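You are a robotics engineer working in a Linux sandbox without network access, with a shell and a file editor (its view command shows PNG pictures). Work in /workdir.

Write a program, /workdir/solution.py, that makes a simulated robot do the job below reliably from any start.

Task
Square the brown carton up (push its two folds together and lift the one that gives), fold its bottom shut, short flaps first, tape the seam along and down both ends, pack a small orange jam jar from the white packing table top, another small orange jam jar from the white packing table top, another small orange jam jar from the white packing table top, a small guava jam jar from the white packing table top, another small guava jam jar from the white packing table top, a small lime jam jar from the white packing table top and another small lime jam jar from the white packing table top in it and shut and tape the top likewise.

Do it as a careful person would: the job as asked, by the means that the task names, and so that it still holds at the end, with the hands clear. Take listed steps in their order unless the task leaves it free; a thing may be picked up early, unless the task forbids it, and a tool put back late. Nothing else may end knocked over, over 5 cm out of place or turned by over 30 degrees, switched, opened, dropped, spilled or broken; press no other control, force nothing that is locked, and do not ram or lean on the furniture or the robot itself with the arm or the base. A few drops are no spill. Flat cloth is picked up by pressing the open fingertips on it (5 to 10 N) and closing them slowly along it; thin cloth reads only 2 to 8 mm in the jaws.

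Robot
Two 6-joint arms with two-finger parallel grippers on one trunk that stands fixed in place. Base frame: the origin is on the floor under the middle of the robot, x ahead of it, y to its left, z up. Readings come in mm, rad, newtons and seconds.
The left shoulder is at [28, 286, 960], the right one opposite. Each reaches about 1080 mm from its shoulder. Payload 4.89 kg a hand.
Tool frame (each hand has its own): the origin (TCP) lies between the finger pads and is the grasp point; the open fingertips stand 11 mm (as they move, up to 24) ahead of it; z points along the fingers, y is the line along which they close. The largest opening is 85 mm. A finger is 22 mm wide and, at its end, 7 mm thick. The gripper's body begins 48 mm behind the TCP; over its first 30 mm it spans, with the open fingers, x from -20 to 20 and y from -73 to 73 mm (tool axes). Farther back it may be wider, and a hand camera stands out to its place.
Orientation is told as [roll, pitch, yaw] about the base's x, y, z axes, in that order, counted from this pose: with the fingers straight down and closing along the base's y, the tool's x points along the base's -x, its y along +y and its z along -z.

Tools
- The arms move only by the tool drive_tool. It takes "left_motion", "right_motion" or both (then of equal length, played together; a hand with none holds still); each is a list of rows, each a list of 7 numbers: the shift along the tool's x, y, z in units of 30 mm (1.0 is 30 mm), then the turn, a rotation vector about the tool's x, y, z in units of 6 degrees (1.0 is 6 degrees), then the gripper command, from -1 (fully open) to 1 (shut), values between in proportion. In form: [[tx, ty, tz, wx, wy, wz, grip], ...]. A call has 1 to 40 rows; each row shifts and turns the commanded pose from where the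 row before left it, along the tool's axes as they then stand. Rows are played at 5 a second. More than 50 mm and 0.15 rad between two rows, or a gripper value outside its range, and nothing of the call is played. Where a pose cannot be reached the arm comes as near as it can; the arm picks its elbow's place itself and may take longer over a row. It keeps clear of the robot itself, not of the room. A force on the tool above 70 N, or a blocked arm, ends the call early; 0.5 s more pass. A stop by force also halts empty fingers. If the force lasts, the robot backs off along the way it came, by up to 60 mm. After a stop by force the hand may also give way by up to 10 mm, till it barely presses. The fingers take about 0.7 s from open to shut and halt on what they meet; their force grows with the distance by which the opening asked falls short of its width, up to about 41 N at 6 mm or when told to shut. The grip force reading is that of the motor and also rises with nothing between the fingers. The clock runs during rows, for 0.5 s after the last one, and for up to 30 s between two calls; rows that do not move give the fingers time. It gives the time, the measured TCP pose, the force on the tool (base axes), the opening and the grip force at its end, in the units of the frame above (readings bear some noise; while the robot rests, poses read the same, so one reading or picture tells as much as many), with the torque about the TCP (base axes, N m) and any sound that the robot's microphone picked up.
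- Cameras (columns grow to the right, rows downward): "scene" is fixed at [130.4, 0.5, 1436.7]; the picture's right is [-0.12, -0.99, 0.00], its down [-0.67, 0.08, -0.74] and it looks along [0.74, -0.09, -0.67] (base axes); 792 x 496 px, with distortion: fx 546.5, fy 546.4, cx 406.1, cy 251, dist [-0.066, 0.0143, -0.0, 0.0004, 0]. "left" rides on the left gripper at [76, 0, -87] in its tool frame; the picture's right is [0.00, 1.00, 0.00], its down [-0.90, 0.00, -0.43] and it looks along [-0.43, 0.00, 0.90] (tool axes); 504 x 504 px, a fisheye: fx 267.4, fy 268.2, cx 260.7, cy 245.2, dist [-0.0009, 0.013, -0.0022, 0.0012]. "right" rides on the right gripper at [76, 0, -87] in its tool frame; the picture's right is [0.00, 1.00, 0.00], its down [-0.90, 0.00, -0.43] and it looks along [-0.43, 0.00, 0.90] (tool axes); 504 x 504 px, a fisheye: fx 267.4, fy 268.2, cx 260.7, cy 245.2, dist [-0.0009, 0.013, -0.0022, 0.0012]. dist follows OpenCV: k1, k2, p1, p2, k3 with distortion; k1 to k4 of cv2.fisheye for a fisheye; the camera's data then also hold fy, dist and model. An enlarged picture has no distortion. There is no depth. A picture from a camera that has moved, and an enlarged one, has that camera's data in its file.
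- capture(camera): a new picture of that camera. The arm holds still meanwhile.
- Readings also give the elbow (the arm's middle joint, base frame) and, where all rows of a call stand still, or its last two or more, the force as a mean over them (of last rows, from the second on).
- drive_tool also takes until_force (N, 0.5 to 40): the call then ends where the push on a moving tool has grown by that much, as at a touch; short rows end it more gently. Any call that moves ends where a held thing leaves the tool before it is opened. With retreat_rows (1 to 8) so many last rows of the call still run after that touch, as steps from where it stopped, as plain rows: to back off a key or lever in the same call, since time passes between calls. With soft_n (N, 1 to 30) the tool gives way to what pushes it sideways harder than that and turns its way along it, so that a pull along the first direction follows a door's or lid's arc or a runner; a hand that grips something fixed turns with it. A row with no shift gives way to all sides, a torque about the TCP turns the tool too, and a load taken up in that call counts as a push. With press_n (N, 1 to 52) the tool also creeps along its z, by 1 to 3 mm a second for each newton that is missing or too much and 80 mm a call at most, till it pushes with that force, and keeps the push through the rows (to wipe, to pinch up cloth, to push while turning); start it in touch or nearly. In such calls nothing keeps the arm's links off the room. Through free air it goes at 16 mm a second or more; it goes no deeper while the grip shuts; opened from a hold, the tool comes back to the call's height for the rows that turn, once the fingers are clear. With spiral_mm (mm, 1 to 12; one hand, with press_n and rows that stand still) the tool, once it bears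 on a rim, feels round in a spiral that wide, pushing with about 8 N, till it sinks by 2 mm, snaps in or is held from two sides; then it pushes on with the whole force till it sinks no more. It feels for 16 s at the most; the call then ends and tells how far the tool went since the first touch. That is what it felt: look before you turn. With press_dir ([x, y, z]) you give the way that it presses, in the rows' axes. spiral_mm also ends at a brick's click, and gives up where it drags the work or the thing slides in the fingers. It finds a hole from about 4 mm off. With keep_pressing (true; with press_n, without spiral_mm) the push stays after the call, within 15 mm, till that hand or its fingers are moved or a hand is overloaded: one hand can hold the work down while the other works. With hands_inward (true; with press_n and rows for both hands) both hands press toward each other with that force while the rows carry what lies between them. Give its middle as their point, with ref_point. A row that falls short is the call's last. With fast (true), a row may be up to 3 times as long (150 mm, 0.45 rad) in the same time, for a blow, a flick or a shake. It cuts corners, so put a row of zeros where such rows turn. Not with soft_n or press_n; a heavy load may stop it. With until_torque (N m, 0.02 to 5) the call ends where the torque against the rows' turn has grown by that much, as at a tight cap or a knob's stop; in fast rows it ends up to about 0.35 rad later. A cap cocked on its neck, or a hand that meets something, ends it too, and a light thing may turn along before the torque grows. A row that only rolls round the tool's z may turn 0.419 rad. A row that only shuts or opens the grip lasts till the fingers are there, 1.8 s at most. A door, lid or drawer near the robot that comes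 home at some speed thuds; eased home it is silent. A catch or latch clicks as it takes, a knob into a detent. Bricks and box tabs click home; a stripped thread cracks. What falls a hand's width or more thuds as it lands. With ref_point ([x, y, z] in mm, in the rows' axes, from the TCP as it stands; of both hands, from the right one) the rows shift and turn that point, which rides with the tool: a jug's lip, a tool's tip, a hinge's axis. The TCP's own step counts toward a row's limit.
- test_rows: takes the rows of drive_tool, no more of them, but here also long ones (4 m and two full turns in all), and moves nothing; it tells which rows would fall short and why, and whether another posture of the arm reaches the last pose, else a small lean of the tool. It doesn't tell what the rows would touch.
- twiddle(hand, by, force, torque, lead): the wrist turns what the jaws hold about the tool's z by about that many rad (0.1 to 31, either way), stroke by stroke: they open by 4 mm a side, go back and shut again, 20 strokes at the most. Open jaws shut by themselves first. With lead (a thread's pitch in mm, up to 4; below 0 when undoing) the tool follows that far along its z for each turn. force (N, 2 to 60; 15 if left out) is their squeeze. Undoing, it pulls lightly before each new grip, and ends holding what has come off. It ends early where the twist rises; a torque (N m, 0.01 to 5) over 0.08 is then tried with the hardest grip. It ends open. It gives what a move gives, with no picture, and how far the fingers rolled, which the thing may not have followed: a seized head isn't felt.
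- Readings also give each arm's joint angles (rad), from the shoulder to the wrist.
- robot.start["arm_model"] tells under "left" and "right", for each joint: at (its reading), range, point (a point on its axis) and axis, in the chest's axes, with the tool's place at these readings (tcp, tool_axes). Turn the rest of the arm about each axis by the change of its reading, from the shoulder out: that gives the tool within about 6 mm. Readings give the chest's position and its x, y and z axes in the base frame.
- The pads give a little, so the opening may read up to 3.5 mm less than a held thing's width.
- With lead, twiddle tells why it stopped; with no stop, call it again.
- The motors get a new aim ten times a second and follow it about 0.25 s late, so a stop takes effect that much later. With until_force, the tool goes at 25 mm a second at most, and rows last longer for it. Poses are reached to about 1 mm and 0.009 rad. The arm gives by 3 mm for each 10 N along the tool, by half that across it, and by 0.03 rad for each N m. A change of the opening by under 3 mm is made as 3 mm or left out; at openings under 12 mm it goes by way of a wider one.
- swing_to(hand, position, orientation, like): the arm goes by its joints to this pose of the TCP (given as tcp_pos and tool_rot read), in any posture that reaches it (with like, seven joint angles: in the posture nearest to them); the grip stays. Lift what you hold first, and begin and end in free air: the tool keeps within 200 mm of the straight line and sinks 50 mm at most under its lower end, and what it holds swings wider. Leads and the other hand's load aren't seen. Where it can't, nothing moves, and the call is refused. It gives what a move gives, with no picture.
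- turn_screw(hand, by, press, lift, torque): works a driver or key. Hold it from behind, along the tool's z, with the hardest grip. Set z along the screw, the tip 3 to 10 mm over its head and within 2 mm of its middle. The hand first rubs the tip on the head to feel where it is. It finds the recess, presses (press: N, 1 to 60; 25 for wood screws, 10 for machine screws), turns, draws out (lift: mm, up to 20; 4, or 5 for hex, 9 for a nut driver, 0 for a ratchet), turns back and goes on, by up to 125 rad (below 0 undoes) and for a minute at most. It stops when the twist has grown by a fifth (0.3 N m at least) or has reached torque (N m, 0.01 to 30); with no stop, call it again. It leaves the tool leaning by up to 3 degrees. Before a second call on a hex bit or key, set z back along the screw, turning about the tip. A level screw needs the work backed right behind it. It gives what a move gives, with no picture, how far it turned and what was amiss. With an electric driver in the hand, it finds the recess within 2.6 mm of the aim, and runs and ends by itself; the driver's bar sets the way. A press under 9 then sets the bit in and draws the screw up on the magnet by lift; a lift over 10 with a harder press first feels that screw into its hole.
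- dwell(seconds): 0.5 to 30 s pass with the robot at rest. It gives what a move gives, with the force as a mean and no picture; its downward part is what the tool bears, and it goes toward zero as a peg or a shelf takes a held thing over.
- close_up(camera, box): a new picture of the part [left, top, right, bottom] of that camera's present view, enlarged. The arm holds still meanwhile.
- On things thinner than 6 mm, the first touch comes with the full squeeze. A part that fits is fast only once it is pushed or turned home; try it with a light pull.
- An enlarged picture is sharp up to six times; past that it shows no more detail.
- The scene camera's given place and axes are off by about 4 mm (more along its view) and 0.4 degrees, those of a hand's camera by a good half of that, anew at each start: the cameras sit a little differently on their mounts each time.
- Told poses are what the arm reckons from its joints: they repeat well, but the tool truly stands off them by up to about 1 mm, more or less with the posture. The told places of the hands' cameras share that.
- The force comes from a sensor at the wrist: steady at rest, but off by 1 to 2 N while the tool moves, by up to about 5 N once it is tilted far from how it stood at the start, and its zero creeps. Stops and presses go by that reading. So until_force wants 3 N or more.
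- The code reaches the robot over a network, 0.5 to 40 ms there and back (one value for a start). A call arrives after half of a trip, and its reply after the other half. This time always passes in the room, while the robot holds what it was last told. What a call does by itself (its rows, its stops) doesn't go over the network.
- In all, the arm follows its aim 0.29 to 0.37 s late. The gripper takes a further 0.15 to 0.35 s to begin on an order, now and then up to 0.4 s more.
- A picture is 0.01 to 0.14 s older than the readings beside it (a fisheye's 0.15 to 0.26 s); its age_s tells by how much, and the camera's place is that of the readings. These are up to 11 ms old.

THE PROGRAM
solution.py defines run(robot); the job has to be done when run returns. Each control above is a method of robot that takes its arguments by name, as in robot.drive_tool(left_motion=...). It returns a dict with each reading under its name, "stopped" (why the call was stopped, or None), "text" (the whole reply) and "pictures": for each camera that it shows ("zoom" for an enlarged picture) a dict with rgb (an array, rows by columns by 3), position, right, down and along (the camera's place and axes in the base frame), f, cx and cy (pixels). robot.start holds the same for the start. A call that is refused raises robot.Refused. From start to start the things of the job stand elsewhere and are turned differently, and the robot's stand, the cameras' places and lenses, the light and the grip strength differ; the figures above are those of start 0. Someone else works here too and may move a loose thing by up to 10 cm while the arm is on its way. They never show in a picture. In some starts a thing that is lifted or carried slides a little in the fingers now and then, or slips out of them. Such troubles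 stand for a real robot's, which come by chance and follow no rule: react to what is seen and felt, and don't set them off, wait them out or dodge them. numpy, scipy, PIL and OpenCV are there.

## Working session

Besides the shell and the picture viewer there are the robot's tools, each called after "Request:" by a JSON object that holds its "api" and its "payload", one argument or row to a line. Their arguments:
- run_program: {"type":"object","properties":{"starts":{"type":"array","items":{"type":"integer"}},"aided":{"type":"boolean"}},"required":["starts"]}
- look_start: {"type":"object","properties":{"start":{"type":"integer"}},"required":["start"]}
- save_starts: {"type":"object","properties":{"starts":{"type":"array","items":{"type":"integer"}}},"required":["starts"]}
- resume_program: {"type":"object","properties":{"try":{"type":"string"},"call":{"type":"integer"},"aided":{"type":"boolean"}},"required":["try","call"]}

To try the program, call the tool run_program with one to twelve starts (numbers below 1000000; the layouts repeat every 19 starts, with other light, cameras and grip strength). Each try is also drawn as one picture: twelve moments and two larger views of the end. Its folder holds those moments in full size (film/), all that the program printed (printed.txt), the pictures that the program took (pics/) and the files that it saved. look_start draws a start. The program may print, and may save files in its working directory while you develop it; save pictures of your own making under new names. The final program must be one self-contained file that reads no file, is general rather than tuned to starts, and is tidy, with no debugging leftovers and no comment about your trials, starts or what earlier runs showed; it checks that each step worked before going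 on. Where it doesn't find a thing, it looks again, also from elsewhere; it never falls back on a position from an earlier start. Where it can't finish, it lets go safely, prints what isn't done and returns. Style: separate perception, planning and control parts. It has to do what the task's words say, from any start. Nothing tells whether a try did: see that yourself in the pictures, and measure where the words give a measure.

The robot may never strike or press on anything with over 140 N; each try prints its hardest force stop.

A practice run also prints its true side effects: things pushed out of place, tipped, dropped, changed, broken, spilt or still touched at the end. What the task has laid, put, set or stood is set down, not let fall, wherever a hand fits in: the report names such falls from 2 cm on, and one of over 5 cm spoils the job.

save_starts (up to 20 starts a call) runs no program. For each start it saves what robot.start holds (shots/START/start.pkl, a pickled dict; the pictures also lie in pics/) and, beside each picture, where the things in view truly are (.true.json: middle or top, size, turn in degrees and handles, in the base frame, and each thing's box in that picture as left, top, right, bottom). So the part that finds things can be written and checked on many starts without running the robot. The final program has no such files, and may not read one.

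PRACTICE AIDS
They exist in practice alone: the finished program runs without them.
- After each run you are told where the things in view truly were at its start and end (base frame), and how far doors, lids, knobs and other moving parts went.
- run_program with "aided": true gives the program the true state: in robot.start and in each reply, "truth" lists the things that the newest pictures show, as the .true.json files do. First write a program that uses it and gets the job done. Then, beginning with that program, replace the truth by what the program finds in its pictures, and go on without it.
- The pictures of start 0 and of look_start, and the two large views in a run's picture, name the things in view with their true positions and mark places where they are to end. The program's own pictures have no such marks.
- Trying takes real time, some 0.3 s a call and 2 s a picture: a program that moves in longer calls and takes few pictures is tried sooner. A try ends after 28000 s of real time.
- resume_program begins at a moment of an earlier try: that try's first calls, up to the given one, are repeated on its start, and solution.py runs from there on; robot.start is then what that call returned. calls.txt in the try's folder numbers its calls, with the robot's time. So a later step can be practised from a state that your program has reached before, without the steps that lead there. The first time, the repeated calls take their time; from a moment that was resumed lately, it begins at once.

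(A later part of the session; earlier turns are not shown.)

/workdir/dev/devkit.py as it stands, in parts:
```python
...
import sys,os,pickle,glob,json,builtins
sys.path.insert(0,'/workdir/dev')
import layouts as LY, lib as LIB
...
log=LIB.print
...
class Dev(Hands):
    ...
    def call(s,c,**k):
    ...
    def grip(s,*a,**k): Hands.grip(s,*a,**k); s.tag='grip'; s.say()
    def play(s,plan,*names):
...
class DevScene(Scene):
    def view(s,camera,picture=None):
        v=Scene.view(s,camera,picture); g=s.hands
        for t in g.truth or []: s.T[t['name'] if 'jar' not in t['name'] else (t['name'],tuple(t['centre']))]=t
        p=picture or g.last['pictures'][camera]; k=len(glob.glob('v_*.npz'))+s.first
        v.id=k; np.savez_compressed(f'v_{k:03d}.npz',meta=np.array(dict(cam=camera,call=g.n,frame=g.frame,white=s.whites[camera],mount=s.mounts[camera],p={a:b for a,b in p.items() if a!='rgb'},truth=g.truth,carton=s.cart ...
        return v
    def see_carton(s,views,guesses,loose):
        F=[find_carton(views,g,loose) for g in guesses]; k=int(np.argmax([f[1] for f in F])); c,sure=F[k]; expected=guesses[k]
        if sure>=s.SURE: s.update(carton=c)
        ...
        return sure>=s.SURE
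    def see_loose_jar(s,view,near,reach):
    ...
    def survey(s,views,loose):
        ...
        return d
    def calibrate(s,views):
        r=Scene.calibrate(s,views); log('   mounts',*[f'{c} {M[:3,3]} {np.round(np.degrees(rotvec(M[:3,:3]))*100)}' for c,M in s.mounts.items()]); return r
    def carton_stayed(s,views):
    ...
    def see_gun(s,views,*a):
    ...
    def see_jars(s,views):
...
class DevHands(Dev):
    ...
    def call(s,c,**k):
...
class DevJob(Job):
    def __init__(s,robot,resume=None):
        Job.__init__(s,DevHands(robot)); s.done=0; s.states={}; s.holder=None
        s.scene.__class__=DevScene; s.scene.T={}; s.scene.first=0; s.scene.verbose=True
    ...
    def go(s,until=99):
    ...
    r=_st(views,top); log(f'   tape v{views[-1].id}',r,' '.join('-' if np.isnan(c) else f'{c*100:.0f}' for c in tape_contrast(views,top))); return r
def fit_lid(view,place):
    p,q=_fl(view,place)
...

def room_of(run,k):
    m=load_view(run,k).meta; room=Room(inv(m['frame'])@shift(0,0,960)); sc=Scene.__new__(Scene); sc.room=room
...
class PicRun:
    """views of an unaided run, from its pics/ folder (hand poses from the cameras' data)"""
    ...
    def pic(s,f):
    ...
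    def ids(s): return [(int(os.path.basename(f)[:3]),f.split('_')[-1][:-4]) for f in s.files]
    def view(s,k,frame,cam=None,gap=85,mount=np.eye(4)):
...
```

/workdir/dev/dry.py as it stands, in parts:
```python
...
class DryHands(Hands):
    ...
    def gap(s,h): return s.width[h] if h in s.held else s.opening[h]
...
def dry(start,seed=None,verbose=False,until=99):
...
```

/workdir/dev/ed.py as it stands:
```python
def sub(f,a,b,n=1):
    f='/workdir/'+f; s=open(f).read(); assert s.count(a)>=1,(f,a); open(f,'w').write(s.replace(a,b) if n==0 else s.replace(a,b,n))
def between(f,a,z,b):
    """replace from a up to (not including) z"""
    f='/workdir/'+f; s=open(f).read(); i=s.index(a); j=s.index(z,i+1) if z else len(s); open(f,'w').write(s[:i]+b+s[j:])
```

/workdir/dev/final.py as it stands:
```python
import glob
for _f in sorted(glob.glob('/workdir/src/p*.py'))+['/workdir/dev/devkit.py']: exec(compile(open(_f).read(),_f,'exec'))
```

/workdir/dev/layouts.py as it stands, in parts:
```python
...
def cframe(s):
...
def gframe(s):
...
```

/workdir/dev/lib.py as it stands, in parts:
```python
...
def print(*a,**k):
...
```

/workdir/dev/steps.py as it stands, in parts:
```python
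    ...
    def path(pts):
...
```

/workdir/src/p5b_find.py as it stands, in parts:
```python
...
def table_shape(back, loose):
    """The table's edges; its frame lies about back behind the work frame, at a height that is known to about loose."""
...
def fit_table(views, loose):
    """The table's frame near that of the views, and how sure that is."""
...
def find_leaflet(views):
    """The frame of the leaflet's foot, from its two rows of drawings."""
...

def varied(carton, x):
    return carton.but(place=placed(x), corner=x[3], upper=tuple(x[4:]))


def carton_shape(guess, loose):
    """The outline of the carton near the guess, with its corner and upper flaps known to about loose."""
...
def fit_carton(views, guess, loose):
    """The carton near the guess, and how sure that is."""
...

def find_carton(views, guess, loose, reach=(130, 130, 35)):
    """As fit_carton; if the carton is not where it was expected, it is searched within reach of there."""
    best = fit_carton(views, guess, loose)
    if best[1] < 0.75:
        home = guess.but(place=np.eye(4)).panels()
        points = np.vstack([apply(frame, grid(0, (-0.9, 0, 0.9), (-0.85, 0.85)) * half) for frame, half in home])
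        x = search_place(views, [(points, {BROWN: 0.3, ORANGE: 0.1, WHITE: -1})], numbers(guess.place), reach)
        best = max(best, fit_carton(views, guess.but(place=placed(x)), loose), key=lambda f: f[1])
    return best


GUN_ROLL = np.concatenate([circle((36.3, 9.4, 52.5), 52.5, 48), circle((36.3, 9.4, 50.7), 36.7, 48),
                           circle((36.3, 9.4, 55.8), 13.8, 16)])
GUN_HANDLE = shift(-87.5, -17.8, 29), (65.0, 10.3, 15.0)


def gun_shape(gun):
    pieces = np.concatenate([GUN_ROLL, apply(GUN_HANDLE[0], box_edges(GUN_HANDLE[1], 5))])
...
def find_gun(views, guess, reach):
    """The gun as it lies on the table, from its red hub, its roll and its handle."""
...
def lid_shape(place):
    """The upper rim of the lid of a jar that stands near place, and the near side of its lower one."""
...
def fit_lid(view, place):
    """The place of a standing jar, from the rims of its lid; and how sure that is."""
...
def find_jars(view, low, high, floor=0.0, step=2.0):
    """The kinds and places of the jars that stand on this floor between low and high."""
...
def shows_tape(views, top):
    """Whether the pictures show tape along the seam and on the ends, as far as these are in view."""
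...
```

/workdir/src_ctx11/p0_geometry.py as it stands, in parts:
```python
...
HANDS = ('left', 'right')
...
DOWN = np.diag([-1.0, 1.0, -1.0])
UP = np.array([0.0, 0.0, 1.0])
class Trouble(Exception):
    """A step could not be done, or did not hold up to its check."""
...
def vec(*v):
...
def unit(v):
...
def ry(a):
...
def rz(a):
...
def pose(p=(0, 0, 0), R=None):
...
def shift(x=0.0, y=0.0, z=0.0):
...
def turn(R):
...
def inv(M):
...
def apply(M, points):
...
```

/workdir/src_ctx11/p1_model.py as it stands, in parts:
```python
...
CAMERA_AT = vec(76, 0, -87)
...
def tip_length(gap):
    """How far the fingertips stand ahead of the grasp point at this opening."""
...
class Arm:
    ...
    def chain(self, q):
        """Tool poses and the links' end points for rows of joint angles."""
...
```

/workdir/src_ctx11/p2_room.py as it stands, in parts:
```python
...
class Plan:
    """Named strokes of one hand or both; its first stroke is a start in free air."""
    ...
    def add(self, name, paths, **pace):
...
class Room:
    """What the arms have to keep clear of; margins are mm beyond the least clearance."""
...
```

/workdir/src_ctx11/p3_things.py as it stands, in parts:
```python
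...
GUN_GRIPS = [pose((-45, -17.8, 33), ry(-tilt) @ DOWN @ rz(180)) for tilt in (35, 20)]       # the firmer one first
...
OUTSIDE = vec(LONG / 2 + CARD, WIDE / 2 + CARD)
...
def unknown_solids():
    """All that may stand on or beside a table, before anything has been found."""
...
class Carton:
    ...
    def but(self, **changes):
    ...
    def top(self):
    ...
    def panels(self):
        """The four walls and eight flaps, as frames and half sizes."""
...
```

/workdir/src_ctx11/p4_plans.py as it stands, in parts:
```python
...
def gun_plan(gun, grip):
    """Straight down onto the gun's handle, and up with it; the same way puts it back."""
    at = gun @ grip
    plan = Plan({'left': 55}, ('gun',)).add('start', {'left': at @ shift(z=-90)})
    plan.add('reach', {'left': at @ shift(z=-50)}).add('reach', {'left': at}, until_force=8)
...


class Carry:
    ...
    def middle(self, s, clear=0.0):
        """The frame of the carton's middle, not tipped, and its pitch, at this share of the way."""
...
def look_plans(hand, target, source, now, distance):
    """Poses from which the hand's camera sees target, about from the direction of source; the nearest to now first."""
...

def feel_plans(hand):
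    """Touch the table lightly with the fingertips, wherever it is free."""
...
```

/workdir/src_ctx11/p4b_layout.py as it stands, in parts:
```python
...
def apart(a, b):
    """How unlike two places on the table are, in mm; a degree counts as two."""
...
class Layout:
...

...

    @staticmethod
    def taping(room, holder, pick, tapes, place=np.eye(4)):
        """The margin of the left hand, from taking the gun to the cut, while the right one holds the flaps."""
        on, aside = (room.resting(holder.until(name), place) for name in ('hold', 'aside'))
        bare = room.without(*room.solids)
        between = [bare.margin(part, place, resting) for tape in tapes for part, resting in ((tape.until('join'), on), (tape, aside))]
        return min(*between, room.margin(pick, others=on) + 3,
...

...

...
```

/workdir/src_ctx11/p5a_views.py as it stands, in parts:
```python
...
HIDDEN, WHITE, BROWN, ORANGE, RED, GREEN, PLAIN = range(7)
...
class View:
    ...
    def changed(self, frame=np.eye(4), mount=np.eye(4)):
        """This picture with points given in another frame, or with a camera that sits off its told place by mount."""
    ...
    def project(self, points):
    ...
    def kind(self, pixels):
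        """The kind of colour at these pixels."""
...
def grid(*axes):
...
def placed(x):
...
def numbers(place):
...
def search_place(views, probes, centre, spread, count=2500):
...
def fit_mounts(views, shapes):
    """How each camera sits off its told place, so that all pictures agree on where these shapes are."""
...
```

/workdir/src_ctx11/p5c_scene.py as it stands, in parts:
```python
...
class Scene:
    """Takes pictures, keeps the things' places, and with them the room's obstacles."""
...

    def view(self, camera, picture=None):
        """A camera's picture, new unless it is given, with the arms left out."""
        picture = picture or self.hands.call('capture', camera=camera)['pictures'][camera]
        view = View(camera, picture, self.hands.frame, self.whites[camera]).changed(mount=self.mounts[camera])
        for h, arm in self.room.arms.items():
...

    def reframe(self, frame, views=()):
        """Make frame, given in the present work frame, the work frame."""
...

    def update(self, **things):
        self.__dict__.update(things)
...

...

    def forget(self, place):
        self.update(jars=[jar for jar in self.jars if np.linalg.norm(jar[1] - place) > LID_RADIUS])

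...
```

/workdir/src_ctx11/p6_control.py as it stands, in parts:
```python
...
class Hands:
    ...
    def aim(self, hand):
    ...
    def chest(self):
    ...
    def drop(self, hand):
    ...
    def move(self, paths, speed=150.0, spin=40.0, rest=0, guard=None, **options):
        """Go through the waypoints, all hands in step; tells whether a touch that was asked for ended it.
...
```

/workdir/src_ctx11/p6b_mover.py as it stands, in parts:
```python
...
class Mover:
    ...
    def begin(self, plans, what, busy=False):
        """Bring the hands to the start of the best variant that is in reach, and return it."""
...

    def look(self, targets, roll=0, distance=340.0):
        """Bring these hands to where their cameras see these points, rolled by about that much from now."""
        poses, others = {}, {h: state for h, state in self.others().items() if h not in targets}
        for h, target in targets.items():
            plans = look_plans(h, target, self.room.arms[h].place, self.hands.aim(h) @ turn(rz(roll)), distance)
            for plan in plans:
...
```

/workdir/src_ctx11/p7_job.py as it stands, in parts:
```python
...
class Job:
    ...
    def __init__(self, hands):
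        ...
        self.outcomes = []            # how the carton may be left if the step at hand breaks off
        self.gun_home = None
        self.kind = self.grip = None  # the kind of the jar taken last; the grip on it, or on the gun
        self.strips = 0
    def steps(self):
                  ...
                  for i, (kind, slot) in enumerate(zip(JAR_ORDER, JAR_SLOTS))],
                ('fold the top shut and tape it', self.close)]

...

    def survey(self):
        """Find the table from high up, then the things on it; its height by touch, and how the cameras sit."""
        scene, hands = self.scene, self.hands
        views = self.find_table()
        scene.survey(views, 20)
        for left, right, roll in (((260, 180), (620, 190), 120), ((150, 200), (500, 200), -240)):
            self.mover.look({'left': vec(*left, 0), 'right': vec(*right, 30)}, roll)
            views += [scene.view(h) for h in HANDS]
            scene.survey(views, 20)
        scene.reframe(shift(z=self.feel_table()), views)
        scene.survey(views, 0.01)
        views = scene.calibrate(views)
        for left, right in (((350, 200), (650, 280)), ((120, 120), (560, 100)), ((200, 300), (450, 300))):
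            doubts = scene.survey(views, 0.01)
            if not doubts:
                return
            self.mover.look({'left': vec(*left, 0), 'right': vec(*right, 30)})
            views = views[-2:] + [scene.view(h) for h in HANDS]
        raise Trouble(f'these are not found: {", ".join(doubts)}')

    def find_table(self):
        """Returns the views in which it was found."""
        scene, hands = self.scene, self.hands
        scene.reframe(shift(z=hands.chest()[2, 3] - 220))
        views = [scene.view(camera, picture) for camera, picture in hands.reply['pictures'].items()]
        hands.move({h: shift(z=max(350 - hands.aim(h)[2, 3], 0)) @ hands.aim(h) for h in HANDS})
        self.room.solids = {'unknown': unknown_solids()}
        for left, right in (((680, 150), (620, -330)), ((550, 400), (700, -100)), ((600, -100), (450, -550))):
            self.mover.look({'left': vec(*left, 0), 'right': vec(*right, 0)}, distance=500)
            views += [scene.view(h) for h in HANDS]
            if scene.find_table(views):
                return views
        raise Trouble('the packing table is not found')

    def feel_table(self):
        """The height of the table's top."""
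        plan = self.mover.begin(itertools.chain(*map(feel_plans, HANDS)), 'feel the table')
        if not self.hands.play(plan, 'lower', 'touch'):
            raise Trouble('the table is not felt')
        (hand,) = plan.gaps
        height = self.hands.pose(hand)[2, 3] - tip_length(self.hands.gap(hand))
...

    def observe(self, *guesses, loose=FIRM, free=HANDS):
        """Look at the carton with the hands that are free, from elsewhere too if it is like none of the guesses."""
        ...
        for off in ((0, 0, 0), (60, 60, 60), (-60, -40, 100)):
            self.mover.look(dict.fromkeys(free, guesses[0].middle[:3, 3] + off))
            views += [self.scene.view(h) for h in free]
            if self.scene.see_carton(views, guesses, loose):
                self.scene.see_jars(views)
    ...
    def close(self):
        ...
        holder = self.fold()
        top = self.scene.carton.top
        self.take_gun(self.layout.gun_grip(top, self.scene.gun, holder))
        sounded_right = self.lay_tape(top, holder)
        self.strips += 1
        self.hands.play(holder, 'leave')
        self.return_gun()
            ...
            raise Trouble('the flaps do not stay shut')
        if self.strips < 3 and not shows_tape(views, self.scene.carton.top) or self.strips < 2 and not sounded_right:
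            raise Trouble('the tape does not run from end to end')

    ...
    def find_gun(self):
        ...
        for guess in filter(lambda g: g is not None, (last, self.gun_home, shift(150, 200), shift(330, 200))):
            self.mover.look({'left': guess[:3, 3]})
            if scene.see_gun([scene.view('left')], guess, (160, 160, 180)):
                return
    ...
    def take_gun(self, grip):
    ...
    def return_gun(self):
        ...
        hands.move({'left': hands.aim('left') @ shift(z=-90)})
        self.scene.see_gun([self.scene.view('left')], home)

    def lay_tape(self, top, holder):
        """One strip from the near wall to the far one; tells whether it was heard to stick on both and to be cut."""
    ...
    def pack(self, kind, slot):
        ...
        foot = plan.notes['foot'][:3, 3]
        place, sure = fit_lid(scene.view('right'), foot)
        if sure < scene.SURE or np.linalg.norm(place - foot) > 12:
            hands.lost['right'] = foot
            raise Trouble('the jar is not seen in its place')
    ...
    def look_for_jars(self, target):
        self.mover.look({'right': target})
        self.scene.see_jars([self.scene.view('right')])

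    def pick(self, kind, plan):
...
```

```bash
cd /workdir; cat > /tmp/e2.py <<'E'
import sys; sys.path.insert(0,'/workdir/dev')
from ed import *
f='src/p5b_find.py'
between(f,'def find_carton(','GUN_ROLL = ','''def find_carton(views, guess, loose, reach=(130, 130, 35)):
    """As fit_carton; if the carton is not where it was expected, it is searched within reach of there.

    Its colour only tells the place roughly, as the floor beside the table is brown too; the edges decide."""
    best = fit_carton(views, guess, loose)
    if best[1] < 0.75:
        home = guess.but(place=np.eye(4)).panels()
        points = np.vstack([apply(frame, grid(0, (-0.9, 0, 0.9), (-0.85, 0.85)) * half) for frame, half in home])
        rough = placed(search_place(views, [(points, {BROWN: 0.3, ORANGE: 0.1, WHITE: -1})], numbers(guess.place), reach))
        for off in ((0, 0), (0, 25), (0, 50), (25, 0), (-25, 0), (0, -25), (0, 75), (30, 40), (-30, 40)):
            best = max(best, fit_carton(views, guess.but(place=shift(*off) @ rough), loose), key=lambda f: f[1])
            if best[1] > 0.65:
                break
    return best


''')
sub(f,'''def varied(carton, x):''','''def bare_spots(views):
    """Points of the table round which a picture shows nothing but its white top; those at the front first."""
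    spots = grid((50, 120, 200, 280), range(60, 701, 40), 0)[:, [1, 0, 2]]
    around = spots[:, None] + grid((-25, 0, 25), (-25, 0, 25), 0)
    return spots[np.any([(view.kind(view.project(around)) == WHITE).all(1) for view in views if view.fisheye], 0)]


def varied(carton, x):''')
f='src/p4_plans.py'
between(f,'def feel_plans(',None,'''def feel_plans(hand, spots):
    """Touch the table lightly with the fingertips, at one of these spots."""
    for spot, spin in itertools.product(spots, range(0, 360, 45)):
        tip = pose(spot + tip_length(30) * UP, rz(spin) @ DOWN)
        plan = Plan({hand: 30}, ('table',)).add('start', {hand: shift(z=90) @ tip})
        plan.add('lower', {hand: shift(z=25) @ tip}, speed=100)
        plan.add('touch', {hand: shift(z=-25) @ tip}, speed=15, until_force=4)
        yield plan.add('leave', {hand: shift(z=90) @ tip}, speed=100)
''')
f='src/p5c_scene.py'
sub(f,'''    def view(self, camera, picture=None):
        """A camera's picture, new unless it is given, with the arms left out."""
        picture = picture or self.hands.call('capture', camera=camera)['pictures'][camera]
''','''    def view(self, camera):
        """A camera's new picture, with the arms left out."""
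        picture = self.hands.call('capture', camera=camera)['pictures'][camera]
''')
sub(f,'''    def update(self, **things):''','''    def start_afresh(self):
        """Know nothing: the work frame is the base's, at about the height of a table."""
        self.reframe(inv(self.hands.frame))
        self.reframe(shift(z=self.hands.chest()[2, 3] - 220))
        self.mounts = dict.fromkeys(self.whites, np.eye(4))
        self.room.solids = {'unknown': unknown_solids()}

    def update(self, **things):''')
between(f,'    def calibrate(','    def see_carton(','''    def calibrate(self, views, doubts):
        """Find how the cameras sit on their mounts, from the things that were found in these views beyond doubt."""
        shapes = dict(gun=gun_shape(self.gun), carton=carton_shape(self.carton, (1.5, 1, 1, 1, 1)))
        shapes = [table_shape(0, 0.01)] + [shape for name, shape in shapes.items() if name not in doubts]
        self.mounts = fit_mounts(views, shapes + [lid_shape(place) for _, place in self.jars])
        return [view.changed(mount=self.mounts[view.camera]) for view in views]

''')
sub(f,'''    def forget(self, place):''','''    @staticmethod
    def shows_jar(view, foot):
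        """Whether a jar stands about there."""
        return bool(find_jars(view, foot[:2] - 16, foot[:2] + 16, foot[2]))

    def forget(self, place):''')
f='src/p6b_mover.py'
sub(f,'''    def look(self, targets, roll=0, distance=340.0):
        """Bring these hands to where their cameras see these points, rolled by about that much from now."""
''','''    def look(self, targets, roll=0, distance=340.0, sources=None):
        """Bring these hands to where their cameras see these points, rolled by about that much from now.

        Each looks from the side of its own shoulder, or of its point in sources."""
        sources = sources or {h: arm.place for h, arm in self.room.arms.items()}
''')
sub(f,'look_plans(h, target, self.room.arms[h].place,','look_plans(h, target, sources[h],')
f='src/p7_job.py'
between(f,'    def survey(self):','    def observe(','''    def survey(self):
        """Find the table from high up, then the things on it; its height by touch, and how the cameras sit."""
        scene = self.scene
        views = self.find_table()
        scene.survey(views, 20)
        for left, right, roll in (((260, 180), (620, 190), 120), ((150, 200), (500, 200), -240)):
            views += self.look({'left': vec(*left, 0), 'right': vec(*right, 30)}, roll=roll)
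            scene.survey(views, 20)
        scene.reframe(shift(z=self.feel_table(bare_spots(views))), views)
        views = scene.calibrate(views, scene.survey(views, 0.01))
        doubts = scene.survey(views, 0.01)
        for left, right in (((350, 200), (650, 280)), ((120, 120), (560, 100)), ((200, 300), (450, 300))):
            if doubts:
                views = views[-2:] + self.look({'left': vec(*left, 0), 'right': vec(*right, 30)})
                doubts = scene.survey(views, 0.01)
        if doubts:
            raise Trouble(f'these are not found: {", ".join(doubts)}')

    def look(self, targets, **how):
        """Views of these points, one from each hand that is named."""
        self.mover.look(targets, **how)
        return [self.scene.view(h) for h in targets]

    def find_table(self):
        """Returns the views in which it was found."""
        scene, hands = self.scene, self.hands
        scene.start_afresh()
        views = [scene.view(camera) for camera in ('scene', *HANDS)]
        hands.move({h: shift(z=max(350 - hands.aim(h)[2, 3], 0)) @ hands.aim(h) for h in HANDS})
        for left, right in (((680, 150), (620, -330)), ((550, 400), (700, -100)), ((600, -100), (450, -550))):
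            views += self.look({'left': vec(*left, 0), 'right': vec(*right, 0)}, distance=500)
            if scene.find_table(views):
                return views
        raise Trouble('the packing table is not found')

    def feel_table(self, spots):
        """The height of the table's top."""
        plan = self.mover.begin([plan for h in HANDS for plan in feel_plans(h, spots)], 'feel the table')
        if not self.hands.play(plan, 'lower', 'touch'):
            raise Trouble('the table is not felt')
        (hand,) = plan.gaps
        height = self.hands.pose(hand)[2, 3] - tip_length(self.hands.gap(hand))
        self.hands.play(plan, 'leave')
        return height

''')
sub(f,'''            self.mover.look(dict.fromkeys(free, guesses[0].middle[:3, 3] + off))
            views += [self.scene.view(h) for h in free]
''','''            views += self.look(dict.fromkeys(free, guesses[0].middle[:3, 3] + off))
''')
sub(f,'''        if self.strips < 3 and not shows_tape(views, self.scene.carton.top) or self.strips < 2 and not sounded_right:
''','''        top = self.scene.carton.top
        ends = {h: apply(top, vec(side * OUTSIDE[0], 0, -20)) for h, side in zip(HANDS, (1, -1))}
        views += self.look(ends, sources={h: 2 * end - top[:3, 3] for h, end in ends.items()})
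        if self.strips < 3 and not shows_tape(views, top) or self.strips < 2 and not sounded_right:
''')
sub(f,'''            self.mover.look({'left': guess[:3, 3]})
            if scene.see_gun([scene.view('left')], guess, (160, 160, 180)):''','''            if scene.see_gun(self.look({'left': guess[:3, 3]}), guess, (160, 160, 180)):''')
sub(f,'''        place, sure = fit_lid(scene.view('right'), foot)
        if sure < scene.SURE or np.linalg.norm(place - foot) > 12:
''','''        if not scene.shows_jar(scene.view('right'), foot):
''')
sub(f,'''        self.mover.look({'right': target})
        self.scene.see_jars([self.scene.view('right')])
''','''        self.scene.see_jars(self.look({'right': target}))
''')
sub(f,'''            self.mover.look({'right': target})
            foot = scene.see_loose_jar(scene.view('right'), target, reach)
''','''            foot = scene.see_loose_jar(*self.look({'right': target}), target, reach)
''')
f='dev/devkit.py'
sub(f,'''    def view(s,camera,picture=None):
        v=Scene.view(s,camera,picture); g=s.hands''','''    def view(s,camera,picture=None):
        v=Scene.view(s,camera); g=s.hands''')
sub(f,'''    def calibrate(s,views):
        r=Scene.calibrate(s,views);''','''    def shows_jar(s,view,foot):
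        J=find_jars(view,foot[:2]-16,foot[:2]+16,foot[2]); log(f'   lid v{view.id}',[(k,p-foot) for k,p in J]); return bool(J)
    def calibrate(s,views,doubts):
        r=Scene.calibrate(s,views,doubts);''')
between(f,'def fit_lid(view,place):','def room_of','\n')
E
python /tmp/e2.py; cat dev/dry.py | cut -c1-220; cat src/p2_room.py | sed -n '/^class Room/,$p'
```

```text
"""kinematic dry run of the job with perfect perception: dry.py [-v] [-nSEED] starts.."""
import sys,time,traceback; sys.path.insert(0,'/workdir/dev')
import final
from final import *
P=builtins.print
FIND=Route.find
class FakeRobot:
    class Refused(Exception): pass
    def __init__(s,start): s.start=pickle.load(open(f'/workdir/shots/{start}/start.pkl','rb'))
class DryHands(Hands):
    def __init__(s,robot):
        s.command=None; Hands.__init__(s,robot); s.gaps=dict.fromkeys(HANDS,85.0); s.t=0; s.worst={}; s.label=''; s.width={'left':4,'right':40}
    def measured(s,h): return s.command[h] if s.command else Hands.measured(s,h)
    def gap(s,h): return s.width[h] if h in s.held else s.opening[h]
    def force(s,h): return np.zeros(3)
    def grip(s,gaps,rows=1): s.opening.update(gaps); s.t+=1.5
    def take(s,h,widths,parts=()): s.opening[h]=0; s.width[h]=np.mean(widths); s.held[h]=parts; s.t+=1.5; return True
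    def reaches(s,plan): return True
    def drive(s,poses,**o):
        R=s.room; J={h:R.arms[h].joints(np.array(p))[0] for h,p in poses.items()}
        others={h:(R.arms[h].joints([s.aim(h)])[0][0],s.gap(h)) for h in HANDS}
        m=R.without(*R.solids).margins(J,{h:s.gap(h) for h in HANDS},s.held,('hand',),others).min()
        s.worst[s.label]=min(m,s.worst.get(s.label,99))
        for h,p in poses.items(): s.command[h]=s.frame@p[-1]
        s.t+=len(p)/5+.6; s.heard+=' rip rip snap'
        return False
    def play(s,plan,*names):
        Hands.play(s,plan,*names); return 'touch' in names
class DryScene(Scene):
    def view(s,*a): return None
    def see_carton(s,views,guesses,loose):
        g=guesses[0]
        if s.noise is not None and apart(g.place,s.last)>1: g=g.but(place=g.place@pose((*s.noise.normal(size=2)*2.5,0),rz(s.noise.normal()*1.2)))
        s.last=g.place; s.update(carton=g); return True
    def carton_stayed(s,v): return True
    def see_gun(s,v,guess,*a): s.update(gun=guess); return True
    def see_jars(s,v): return list(s.jars)
class DryJob(Job):
    def __init__(s,start,seed=None,verbose=False):
        Job.__init__(s,DryHands(FakeRobot(start))); s.scene.__class__=DryScene; s.number=start; s.hands.room=s.room; s.verbose=verbose; s.tight=[]
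        s.scene.noise=None if seed is None else np.random.default_rng(seed+start); s.scene.last=np.eye(4); s.retries=[]
        choose=s.mover.choose
        def logged(plans,what,*a,**k):
            p=choose(plans,what,*a,**k); s.hands.label=what; m=s.room.margin(p,others=s.mover.others()); w=why(s.room,p)
            if float(w.split()[-1])>m+1.5: (h,)=p.gaps; w='other '+pair_why(s.room,p,s.mover.joints(OTHER[h]))
            if verbose: P('   ',what,f'{m:.0f}',w,flush=True)
            if m<3: s.tight.append(f'{what}: {m:.0f} {w}')
            return p
        s.mover.choose=logged
        find=FIND
        def routed(R,seed=0):
            t=time.process_time(); r=find(R,seed); t=time.process_time()-t
            if verbose and (r is None or t>1 or R.at_ends.min()<-25): P('      route',r is not None and len(r),f'{t:.1f}s ends',R.at_ends,[a.sign for a in R.arms],*R.ends.reshape(-1,6),flush=True)
            return r
        Route.find=routed
    def survey(s):
        F,room,gun,flat,jars=truth_room(s.number); s.scene.reframe(F); c=[t for t in LY.things(s.number) if t['name']=='carton leaflet']; c=apply(inv(F),c[0]['centre']) if c else vec(430,450,0)
        s.hands.move({h: shift(z=max(350 - s.hands.aim(h)[2, 3], 0)) @ s.hands.aim(h) for h in HANDS})
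        s.scene.update(leaflet=room.leaflet,gun=gun,carton=Carton(flat,None,2),jars=jars)
        for left, right, roll in (((260, 180), (620, 190), 120), ((150, 200), (500, 200), -240)): s.mover.look({'left': vec(*left, 0), 'right': vec(*right, 30)}, roll)
        s.hands.play(s.mover.begin(itertools.chain(*map(feel_plans, HANDS)), 'feel the table'))
    def report(s,e): s.retries.append(str(e)); P('RETRY',e,[f'{f.name}:{f.lineno}' for f in traceback.extract_tb(e.__traceback__)[1:] if 'src' in f.filename]); raise e
    def press_roller(s,top,stroke,free): s.hands.play(tape_plan(top,s.grip),stroke); return np.eye(4)
    def measure_gun(s): return True
    def measure_jar(s): pass
final.shows_tape=lambda *a:True
final.fit_lid=lambda v,p:(p,1)
def d(M): return f'({M[0,3]:.0f},{M[1,3]:.0f},{heading(M):.0f})'
def dry(start,seed=None,verbose=False,until=99):
    J=DryJob(start,seed,verbose); o=f'{start}:'; t=time.process_time(); slow=[]
    try:
        for i,(name,step) in enumerate(J.steps()[:until]):
            if verbose: P('==',i,name)
            t1=time.process_time(); J.persist(step)
            if time.process_time()-t1>12: slow.append(f'{i}:{time.process_time()-t1:.0f}s')
            if i in (2,4): o+=' '+d(J.scene.carton.place)
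        o+=' DONE'
    except Trouble as e: o+=f' FAIL step {i} {e}'
    P(o,f'robot {J.hands.t:.0f}s cpu {time.process_time()-t:.0f}s',*slow,'| retries',sorted(set(J.retries)),'| tight',sorted(set(J.tight)),'| moves',{k:round(v) for k,v in J.hands.worst.items() if v<-3},flush=True)
    return J
if __name__=='__main__':
    A=sys.argv[1:]; opt=lambda k,d=None:([int(a[2:]) for a in A if a[:2]==k] or [d])[0]
    for s in [int(a) for a in A if a[0]!='-']: dry(s,opt('-n'),'-v' in A,opt('-u',99))
class Room:
    """What the arms have to keep clear of; margins are mm beyond the least clearance."""

    AMPLE = 15.0
    ALONG = np.linspace(0, 1, 7)[:, None]
    FIRST_HAND, FIRST_FINGER = 7, 11
    LINK_PAD, HAND_PAD = 12.0, 8.0

    def __init__(self, chest):
        self.solids = {}
        self.place_robot(chest)

    def place_robot(self, chest):
        self.chest, self.arms = chest, {h: Arm(h, chest) for h in HANDS}

    def margins(self, joints, gaps, held, touch=(), others=None):
        """Margin at every row of joint angles; hands and what they hold may meet the solids in touch.

        With 'hand' in touch, the hands may come close. others gives the joint angles and opening of a hand that stands still."""
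        found, shapes = [], []
        for h, q in joints.items():
            ends, radii = self.shape(h, q, gaps[h], held)
            found.append(self.arms[h].own_margin(q, ends, radii - self.padding(radii)))
            shapes.append((ends, radii))
            points = ends[:, :, :1] + self.ALONG * (ends[:, :, 1:] - ends[:, :, :1])
            for name, solids in self.solids.items():
                last = None if name not in touch else self.FIRST_FINGER if name == 'table' else self.FIRST_HAND
                parts = slice(Arm.FIRST_MOVING, last)
                found += [(solid.distance(points[:, parts]).min(-1) - radii[parts]).min(-1) for solid in solids]
        shapes += [self.shape(h, q[None], gap, held) for h, (q, gap) in (others or {}).items() if h not in joints]
        if len(shapes) == 2:
            found.append(self.spacing(*shapes, 'hand' in touch))
        return np.min(found, 0)

    def padding(self, radii):
        return np.where(np.arange(len(radii)) < self.FIRST_HAND, self.LINK_PAD, self.HAND_PAD)

    def shape(self, hand, q, gap, held):
        ends, radii = self.arms[hand].capsules(q, gap, held.get(hand, ()))
        return ends, radii + self.padding(radii)

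    def spacing(self, first, second, close=False):
        """The margin between the shapes of the two arms; with close, they may come nearer, the hands within a few mm."""
        (a, ra), (b, rb) = first, second
        gaps = segment_gap(a[:, :, None, 0], a[:, :, None, 1], b[:, None, :, 0], b[:, None, :, 1]) - ra[:, None] - rb
        if close:
            hands = 6 * (gaps[:, self.FIRST_HAND:, self.FIRST_HAND:] + 2 * self.HAND_PAD)
            gaps += self.LINK_PAD
            gaps[:, self.FIRST_HAND:, self.FIRST_HAND:] = hands
        return gaps.min((1, 2))

    def without(self, *names):
        room = copy.copy(self)
        room.solids = {name: solids for name, solids in self.solids.items() if name not in names}
        return room

    def including(self, **solids):
        room = copy.copy(self)
        room.solids = {**self.solids, **solids}
        return room

    def clearance(self, points):
        """The margin of points of the carton from the other things on and round the table."""
        solids = itertools.chain(*self.without('table', 'carton').solids.values())
        return min(solid.distance(points).min() for solid in solids) - 5

    def margin(self, plan, place=None, others=None):
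        """The least margin of a plan, moved to place if that is given."""
        joints, least = {}, np.inf
        for h, poses in plan.frames.items():
            joints[h], beyond = self.arms[h].joints(poses if place is None else place @ poses)
            least = min(least, -beyond.max() - 5)
            if np.abs(np.diff(joints[h], axis=0)).max(initial=0) > 2.0:
                return -500.0
        return least if least < -20 else min(least, self.margins(joints, plan.gaps, plan.held, plan.touch, others).min())

    def best(self, plans, place=None, others=None):
        """The first plan with ample margin, else the one with the most; and that margin."""
        choice, most = None, -np.inf
        for plan in plans:
            margin = self.margin(plan, place, others)
            if margin > most:
                choice, most = plan, margin
            if most >= self.AMPLE:
                break
        return choice, min(most, self.AMPLE)

    def resting(self, plan, place=np.eye(4)):
        """The joint angles and openings with which a plan leaves its hands."""
        return {h: (self.arms[h].joints(place @ poses[-1:])[0][0], plan.gaps[h]) for h, poses in plan.frames.items()}

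    def parking(self, plan, place=np.eye(4)):
        """Joint angles at which the hand that has no part in this plan is well out of its way, and the margin between the arms."""
        ((working, poses),) = plan.frames.items()
        poses = place @ np.vstack([poses, [shift(z=120) @ poses[0]]])
        swept = self.shape(working, self.arms[working].joints(poses)[0], plan.gaps[working], plan.held)
        choice, most = None, -np.inf
        for q in Arm.PARKINGS:
            margin = self.spacing(swept, self.shape(OTHER[working], q[None], 85, {})).min()
            if margin > most + 1:
                choice, most = q, margin
            if most >= 40:
                break
        return choice, most


class Route:
    """A way through free air, found by growing a tree of joint angles from each of its ends."""

    WEIGHTS = vec(30, 30, 20, 12, 10, 4)          # a unit of length moves a hand by about 25 mm at most
    AMPLE, TRIALS = 10.0, 600

    def __init__(self, room, start, goal, gaps, held, others):
        self.arms, self.ends = [room.arms[h] for h in goal], np.array([[q[h] for h in goal] for q in (start, goal)])
        self.margins = lambda states: room.margins(dict(zip(goal, states.transpose(1, 0, 2))), gaps, held, (), others)
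        self.at_ends = self.margins(self.ends)

    def length(self, a, b):
        return (np.abs(a - b) @ self.WEIGHTS).max(-1)

    def line(self, a, b):
        return np.linspace(a, b, int(self.length(a, b)) + 2)

    def advance(self, a, b):
        """The farthest state on the line from a to b that is freely reached; near the ends, less margin will do."""
        line = self.line(a, b)
        wanted = np.min([least - 3 + 3 * self.length(line, end) for least, end in zip(self.at_ends, self.ends)], 0)
        blocked = np.flatnonzero(self.margins(line) < np.minimum(wanted, self.AMPLE))
        return line[max(blocked[0] - 2, 0)] if len(blocked) else b

    def sample(self, spread, chance):
        """A state that lies off the straight way by about spread, mostly higher."""
        shares = np.clip(chance.uniform(-0.4, 1.4) + chance.normal(size=(len(self.arms), 1)) * spread / 600, 0, 1)
        state = self.ends[0] + shares * (self.ends[1] - self.ends[0])
        for q, arm in zip(state, self.arms):
            moved = pose(spread * (chance.normal(size=3) * (0.5, 0.5, 0.4) + (0, 0, 0.6))) @ arm.chain(q[None])[0]
            q[:5] = arm.joints(moved)[0][0, :5] + chance.normal(size=5) * (0, 0, 0, 1, 1) * spread / 900
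        return state

    def find(self, seed=0):
        """The states along the way, or None; with a seed, it is not the straight way."""
        chance, trees = np.random.default_rng(seed), [[[end]] for end in self.ends]
        for trial in range(20 * seed, self.TRIALS):
            target = self.sample(chance.uniform(30, min(60 + 6 * trial, 320)), chance) if trial else self.ends[1]
            for tree in trees[::-1] if trial % 2 else trees:
                near = min(tree, key=lambda branch: self.length(branch[-1], target))
                tree.append(near + [self.advance(near[-1], target)])
                met, target = tree[-1][-1] is target, tree[-1][-1]
            if met:
                knots = trees[0][-1] + trees[1][-1][-2::-1]
                knots = knots if seed else self.shortened(knots)
                return np.vstack([self.line(a, b)[:-1] for a, b in zip(knots, knots[1:])] + [self.ends[1:]])
        return None

    def shortened(self, knots):
        if len(knots) < 3:
            return knots
        last = next((i for i in range(len(knots) - 1, 1, -1) if self.advance(knots[0], knots[i]) is knots[i]), 1)
        return knots[:1] + self.shortened(knots[last:])
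```

```bash
cd /workdir; cat > /tmp/e3.py <<'E'
import sys; sys.path.insert(0,'/workdir/dev')
from ed import *
f='dev/dry.py'
sub(f,"s.mover.begin(itertools.chain(*map(feel_plans, HANDS)), 'feel the table')","s.mover.begin([p for h in HANDS for p in feel_plans(h,grid((50,120,200,280),range(60,701,40),0)[:,[1,0,2]])], 'feel the table')")
sub(f,"    def see_jars(s,v): return list(s.jars)\n","    def see_jars(s,v): return list(s.jars)\n    def shows_jar(s,*a): return True\n")
sub(f,"    def measure_gun(s): return True\n","""    def look(s,targets,**how):
        v=Job.look(s,targets,**how)
        if 'sources' in how: s.ends=getattr(s,'ends',[])+[round(float(unit(apply(s.hands.aim(h),CAMERA_AT)-t)@unit((how['sources'][h]-t)*(1,1,0))),2) for h,t in targets.items()]
        return v
    def measure_gun(s): return True
""")
sub(f,"final.fit_lid=lambda v,p:(p,1)\n","")
sub(f,"*slow,'| retries'","*slow,'ends',getattr(J,'ends',None),'| retries'")
E
python /tmp/e3.py; cat > dev/t_survey.py <<'E'
# replays the survey's perception on the pictures of runs
import sys,time; sys.path.insert(0,'/workdir/dev')
from final import *
import final
class H:
    def __init__(s,R): s.frame=np.eye(4); s.robot=s; s.start={'pictures':{c:R.pic(R.d+f'/pics/000_{c}.png') for c in R.whites}}
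    def chest(s): return inv(s.frame)@shift(0,0,960)
for run in sys.argv[1:]:
    R=PicRun(run); h=H(R); room=Room(h.chest()); sc=Scene(h,room); ids=R.ids(); ids=[i for i in ids if i[0]<3][-3:]+[i for i in ids if i[0]>=3 and i[1]!='scene']; t=time.process_time()
    def take(n):
        out=[R.view(k,h.frame,c,mount=sc.mounts[c]) for k,c in ids[:n]]; del ids[:n]; return out
    sc.start_afresh(); V=take(5)
    if not sc.find_table(V): print(run,'no table'); continue
    D=[sc.survey(V,20)]
    for _ in range(2): V+=take(2); D.append(sc.survey(V,20))
    n=len(bare_spots(V)); sc.reframe(shift(z=740-h.frame[2,3]),V); d=sc.survey(V,.01); V=sc.calibrate(V,d); D+=[d,sc.survey(V,.01)]
    close=[v for v in V if v.fisheye]; s=R.start%19
    q=fit_table(V,.01)[1],find_leaflet(V)[1],fit_carton(close,sc.carton,(1.5,1,1,1,1))[1],find_gun(close,sc.gun,(30,30,20))[1]
    print(run,D,'spots',n,'q',np.round(100*np.array(q)),'carton',numbers(inv(LY.cframe(s))@h.frame@sc.carton.place),'gun',numbers(inv(LY.gframe(s))@h.frame@sc.gun),len(sc.jars),f'{time.process_time()-t:.0f}s',flush=True)
E
export OMP_NUM_THREADS=1 OPENBLAS_NUM_THREADS=1; (python dev/t_survey.py 053_start{28,21,22,25,29,31,33} > /tmp/s1.txt 2>&1 &  python dev/t_survey.py 053_start{34,36} 052_start{8,13,16,18,0,1} > /tmp/s2.txt 2>&1; wait); cat /tmp/s1.txt /tmp/s2.txt
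```

```text
053_start28 [['jars'], [], [], [], []] spots 19 q [ 79. 137.  91.  86.] carton [-0.  -0.1 -0.4] gun [ 16.  -20.1  -1.8] 7 35s
053_start21 [['jars'], [], [], [], []] spots 18 q [ 82. 127.  87.  89.] carton [-0.4 -0.7 -0.5] gun [-0.7 -0.4 -0.2] 7 30s
053_start22 [['jars'], [], [], [], []] spots 22 q [ 92. 133.  88.  85.] carton [-1.7 -0.6  0.1] gun [-0.5  0.1 -0.6] 7 28s
053_start25 [['jars'], [], ['gun'], [], []] spots 15 q [ 88. 158.  90.  79.] carton [0.1 0.6 0.2] gun [ 2.7 -1.  -0.5] 7 33s
053_start29 [[], [], [], [], []] spots 13 q [ 93. 151.  84.  78.] carton [-1.9 -1.1  0.3] gun [-0.9  1.9 -0. ] 7 26s
053_start31 [['jars'], ['jars'], ['jars'], ['jars'], ['jars']] spots 18 q [ 87. 138.  84.  83.] carton [-1.3 -0.8 -0.3] gun [0.1 1.2 0. ] 6 28s
053_start33 [['jars'], [], ['jars'], ['table'], []] spots 15 q [ 91. 138.  90.  81.] carton [-0.8  0.3 -0.4] gun [14.7 19.7  0.1] 7 36s
053_start34 [['jars'], [], ['gun'], ['gun'], []] spots 12 q [ 85. 139.  87.  79.] carton [-1.7  0.1  0.2] gun [-6.  -8.2 -1.8] 7 29s
053_start36 [['jars'], [], [], [], []] spots 17 q [ 91. 150.  90.  88.] carton [ 1.3 -0.3 -0.3] gun [ 0.2 -0.2 -0.4] 7 29s
052_start8 [['gun'], [], [], [], []] spots 4 q [ 84. 124.  87.  85.] carton [ 1.7 -2.1 -0.2] gun [-1.   0.9 -0.1] 7 28s
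052_start13 [[], [], [], [], []] spots 5 q [ 85. 136.  84.  82.] carton [ 1.6 -0.8  0.1] gun [-0.8 -0.7 -0.4] 7 28s
052_start16 [[], [], [], [], []] spots 13 q [ 92. 141.  88.  79.] carton [-1.2 -0.6  0. ] gun [-0.2  1.4 -0.1] 7 26s
052_start18 [[], [], [], [], []] spots 8 q [ 89. 135.  91.  89.] carton [ 1.3 -1.3 -0.1] gun [-0.1  0.6 -0.9] 7 28s
052_start0 [['jars'], [], [], [], []] spots 13 q [ 83. 130.  89.  77.] carton [-1.4  0.5  0.3] gun [1.  0.6 0.2] 7 27s
052_start1 [['jars'], [], ['table'], [], []] spots 15 q [ 90. 135.  89.  74.] carton [-1.9 -0.2  0.2] gun [ 0.9  0.3 -0.6] 7 34s
```

```bash
cd /workdir; cat > /tmp/e4.py <<'E'
import sys; sys.path.insert(0,'/workdir/dev')
from ed import *
between('src/p5b_find.py','def bare_spots(','def varied(','''def barest_spots(views):
    """Points of the table; first those round which a picture shows nothing but its white top."""
    spots = grid((50, 120, 200, 280), range(60, 701, 40), 0)[:, [1, 0, 2]]
    around = spots[:, None] + grid((-25, 0, 25), (-25, 0, 25), 0)
    white = np.max([(view.kind(view.project(around)) == WHITE).mean(1) for view in views if view.fisheye], 0)
    return spots[np.argsort(-white, kind='stable')]


''')
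sub('src/p7_job.py','bare_spots(','barest_spots(')
sub('dev/t_survey.py','bare_spots(','barest_spots(')
sub('dev/t_survey.py',"numbers(inv(LY.gframe(s))@h.frame@sc.gun)","numbers(h.frame@sc.gun)")
E
python /tmp/e4.py; export OMP_NUM_THREADS=1 OPENBLAS_NUM_THREADS=1; (python dev/t_survey.py 053_start{28,34} > /tmp/s1.txt 2>&1 &  python dev/t_survey.py 053_start33 > /tmp/s2.txt 2>&1; wait); cat /tmp/s1.txt /tmp/s2.txt; ./dr "8 11 0 6 15" "16 18 1 9 17"
```

```text
053_start28 [['jars'], [], [], [], []] spots 68 q [ 79. 137.  91.  86.] carton [-0.  -0.1 -0.4] gun [396.9 272.9  48.2] 7 34s
053_start34 [['jars'], [], ['gun'], ['gun'], []] spots 68 q [ 85. 139.  87.  79.] carton [-1.7  0.1  0.2] gun [382.  335.7  48.2] 7 28s
053_start33 [['jars'], [], ['jars'], ['table'], []] spots 68 q [ 91. 138.  90.  81.] carton [-0.8  0.3 -0.4] gun [457.  270.7  50.1] 7 36s
8: (280,228,110) (280,236,126) DONE robot 637s cpu 39s 2:12s 4:16s ends [0.49, 0.3, 0.48, 0.3] 
11: (400,138,105) (310,138,105) DONE robot 624s cpu 28s 2:13s ends [0.48, 0.48, 0.48, 0.48] 
0: (340,108,85) (340,108,85) DONE robot 685s cpu 25s ends [0.49, 0.48, 0.3, 0.48] 
6: (370,108,95) (310,128,95) DONE robot 691s cpu 27s ends [0.49, 0.48, 0.48, 0.48] 
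15: (430,138,105) (340,143,115) DONE robot 617s cpu 32s 2:12s ends [0.48, 0.48, 0.48, 0.48] 
16: (280,266,110) (280,269,126) DONE robot 626s cpu 50s 2:18s 4:22s ends [0.49, 0.3, 0.48, 0.3] | tight ['take the gun: 0 l carton 0'] 
18: (280,216,110) (280,214,130) DONE robot 635s cpu 41s 2:14s 4:17s ends [0.49, 0.3, 0.48, 0.3] | tight ['stand the carton: 1 other 1@2:w2/b0'] 
1: (310,129,95) (310,129,95) DONE robot 591s cpu 16s ends [0.48, 0.48, 0.48, 0.48] 
9: (400,138,105) (340,138,105) DONE robot 623s cpu 34s 2:18s ends [0.48, 0.48, 0.48, 0.48] | tight ['carry the carton: 3 l self 3'] 
17: (430,108,85) (310,108,95) DONE robot 683s cpu 25s ends [0.41, 0.48, 0.48, 0.48] 
```

```bash
cd /workdir
cat > /tmp/e5.py <<'E'
import sys; sys.path.insert(0,'/workdir/dev')
from ed import *
f='src/p7_job.py'
sub(f,"        self.gun_home = None\n","        self.gun_home = None          # where the gun belongs, for as long as it is away from there\n")
sub(f,'''        self.scene.see_gun([self.scene.view('left')], home)
''','''        if self.scene.see_gun([self.scene.view('left')], home) and apart(self.scene.gun, home) < 30:
            self.gun_home = None

    def tidy(self):
        """Take the gun to its place once more, unless it has been seen there."""
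        if self.gun_home is not None:
            self.find_gun()
        if self.gun_home is not None and apart(self.scene.gun, self.gun_home) > 30:
            self.take_gun(self.room.best(gun_plan(self.scene.gun, grip) for grip in GUN_GRIPS)[0].notes['grip'])
            self.return_gun()
            if self.gun_home is not None:
                raise Trouble('the gun does not lie in its place')
''')
sub(f,"                ('fold the top shut and tape it', self.close)]","                ('fold the top shut and tape it', self.close),\n                ('leave the tape gun in its place', self.tidy)]")
sub('src/p4_plans.py',"plan = Plan({'left': 55}, ('gun',)).add","plan = Plan({'left': 55}, ('gun',), grip=grip).add")
f='dev/devkit.py'
sub(f,"def __init__(s,robot,resume=None):\n        Job.__init__(s,DevHands(robot));","def __init__(s,robot,resume=None,faults=''):\n        Job.__init__(s,DevHands(robot)); s.faults=s.hands.faults=faults.split(',');")
sub(f,"    def measure_gun(s):\n        g=s.grip;","""    def lay_tape(s,*a):
        r=Job.lay_tape(s,*a); log('   sounded',r)
        if 'strip' in s.faults: s.faults.remove('strip'); return False
        return r
    def measure_gun(s):
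        g=s.grip;""")
E
python /tmp/e5.py; grep -n "class DevHands" -A22 dev/devkit.py | cut -c1-250; grep -n "def apart" -A6 src/p0_geometry.py; grep -E "lost|RETRY" runs/050_start5/log.txt | cut -c1-150; grep '^==' runs/052_start1/log.txt | head -8
```

```text
127:class DevHands(Dev):
128-    moved=HANDS
129-    def call(s,c,**k):
130-        s.last=Dev.call(s,c,**k)
131-        if c=='test_rows' and 'short' in s.last['text']: log('   TEST',s.last['text'][:200])
132-        if c=='drive_tool': s.moved=[h for h in HANDS if h+'_motion' in k]
133-        return s.last
134-    def say(s):
135-        r=s.reply; extra=[LIB.short(l) for l in r['text'].split('\n') if not l.startswith(('time','chest','left_','right_')) and 'joints allow' not in l]
136-        I=lambda v:','.join(f'{x:.0f}' for x in v)
137-        line=f"[{s.n}] {s.tag} "+' '.join(f"{h[0].upper()} {I(s.pose(h)[:3,3])} f{I(s.force(h))} g{s.gap(h):.0f}" for h in HANDS if h in s.moved or np.linalg.norm(s.force(h))>7)+' '+' '.join(extra); s.tag=''
138-        log(line)
139-class DevJob(Job):
140-    def __init__(s,robot,resume=None,faults=''):
141-        Job.__init__(s,DevHands(robot)); s.faults=s.hands.faults=faults.split(','); s.done=0; s.states={}; s.holder=None
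142-        s.scene.__class__=DevScene; s.scene.T={}; s.scene.first=0; s.scene.verbose=True
143-        choose=s.mover.choose
144-        def logged(plans,what,busy=False):
145-            p=choose(plans,what,busy); log('   plan',what,why(s.room,p)); return p
146-        s.mover.choose=logged
147-        if resume:
148-            H=pickle.load(open(rundir(resume[0])+'/steps.pkl','rb')); s.states={k:v for k,v in H.items() if k<=resume[1]}; st=H[resume[1]]; g=s.hands
149-            g.n=resume[1]; g.command,g.opening,g.frame=st['hands']; s.room.place_robot(g.chest()); s.scene.whites=st['whites']; s.scene.mounts=st.get('mounts',s.scene.mounts); s.done=st['done']-('more' not in st and st['done']>=5); s.scene.first=
RETRY the tape does not run from end to end ['close:203']
== 0 find the things @call 0 t=0
== 1 square the carton up @call 15 t=47
== 2 stand the carton bottom up @call 47 t=106
== 3 fold the bottom shut and tape it @call 62 t=144
== 4 turn the carton over @call 127 t=273
== 5 open the top flaps @call 155 t=327
== 6 pack jar 1 (orange) @call 177 t=362
== 7 pack jar 2 (orange) @call 198 t=397
```

```bash
cd /workdir; cat > /tmp/e6.py <<'E'
import sys; sys.path.insert(0,'/workdir/dev')
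from ed import *
sub('dev/devkit.py',"    moved=HANDS\n","""    moved=HANDS; faults=[]
    def play(s,plan,*names):
        def fault(k,h,poses):
            s.faults.remove(k); log('FAULT',k); s.move({h:poses},speed=60); s.grip({h:64},3); s.drop(h)
        if names==('lift',) and 'right' in s.held and 'lie' in s.faults: fault('lie','right',[shift(z=15)@s.aim('right'),shift(z=15)@s.aim('right')@turn(ry(-50))])
        if names==('lift',) and 'left' in s.held and 'gun' in s.faults: fault('gun','left',[shift(z=22)@s.aim('left')@turn(rz(12))])
        if names==('turn','set') and 'flap' in s.faults: fault('flap','left',[p['left'] for n,p,_ in plan.strokes if n=='turn'][0][:3])
        return Dev.play(s,plan,*names)
""")
E
python /tmp/e6.py; cat > go <<'E'
#!/bin/bash
# [F=faults] go until [rundir call]  -> writes the dev stub
if [ -n "$2" ]; then R=",resume=('$2',$3)"; fi
cat > /workdir/solution.py <<P
import sys; sys.path.insert(0,'/workdir/dev')
from final import *
def run(robot): DevJob(robot$R,faults='$F').go($1)
P
E
F=flap,gun,strip,lie ./go 99; python -c "import solution"; ./dr "-u4 1" "-u3 2"
```

```text
1: (310,129,95) DONE robot 216s cpu 5s ends [0.48, 0.48] 
2: (430,128,95) DONE robot 97s cpu 15s 2:13s ends None 
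```

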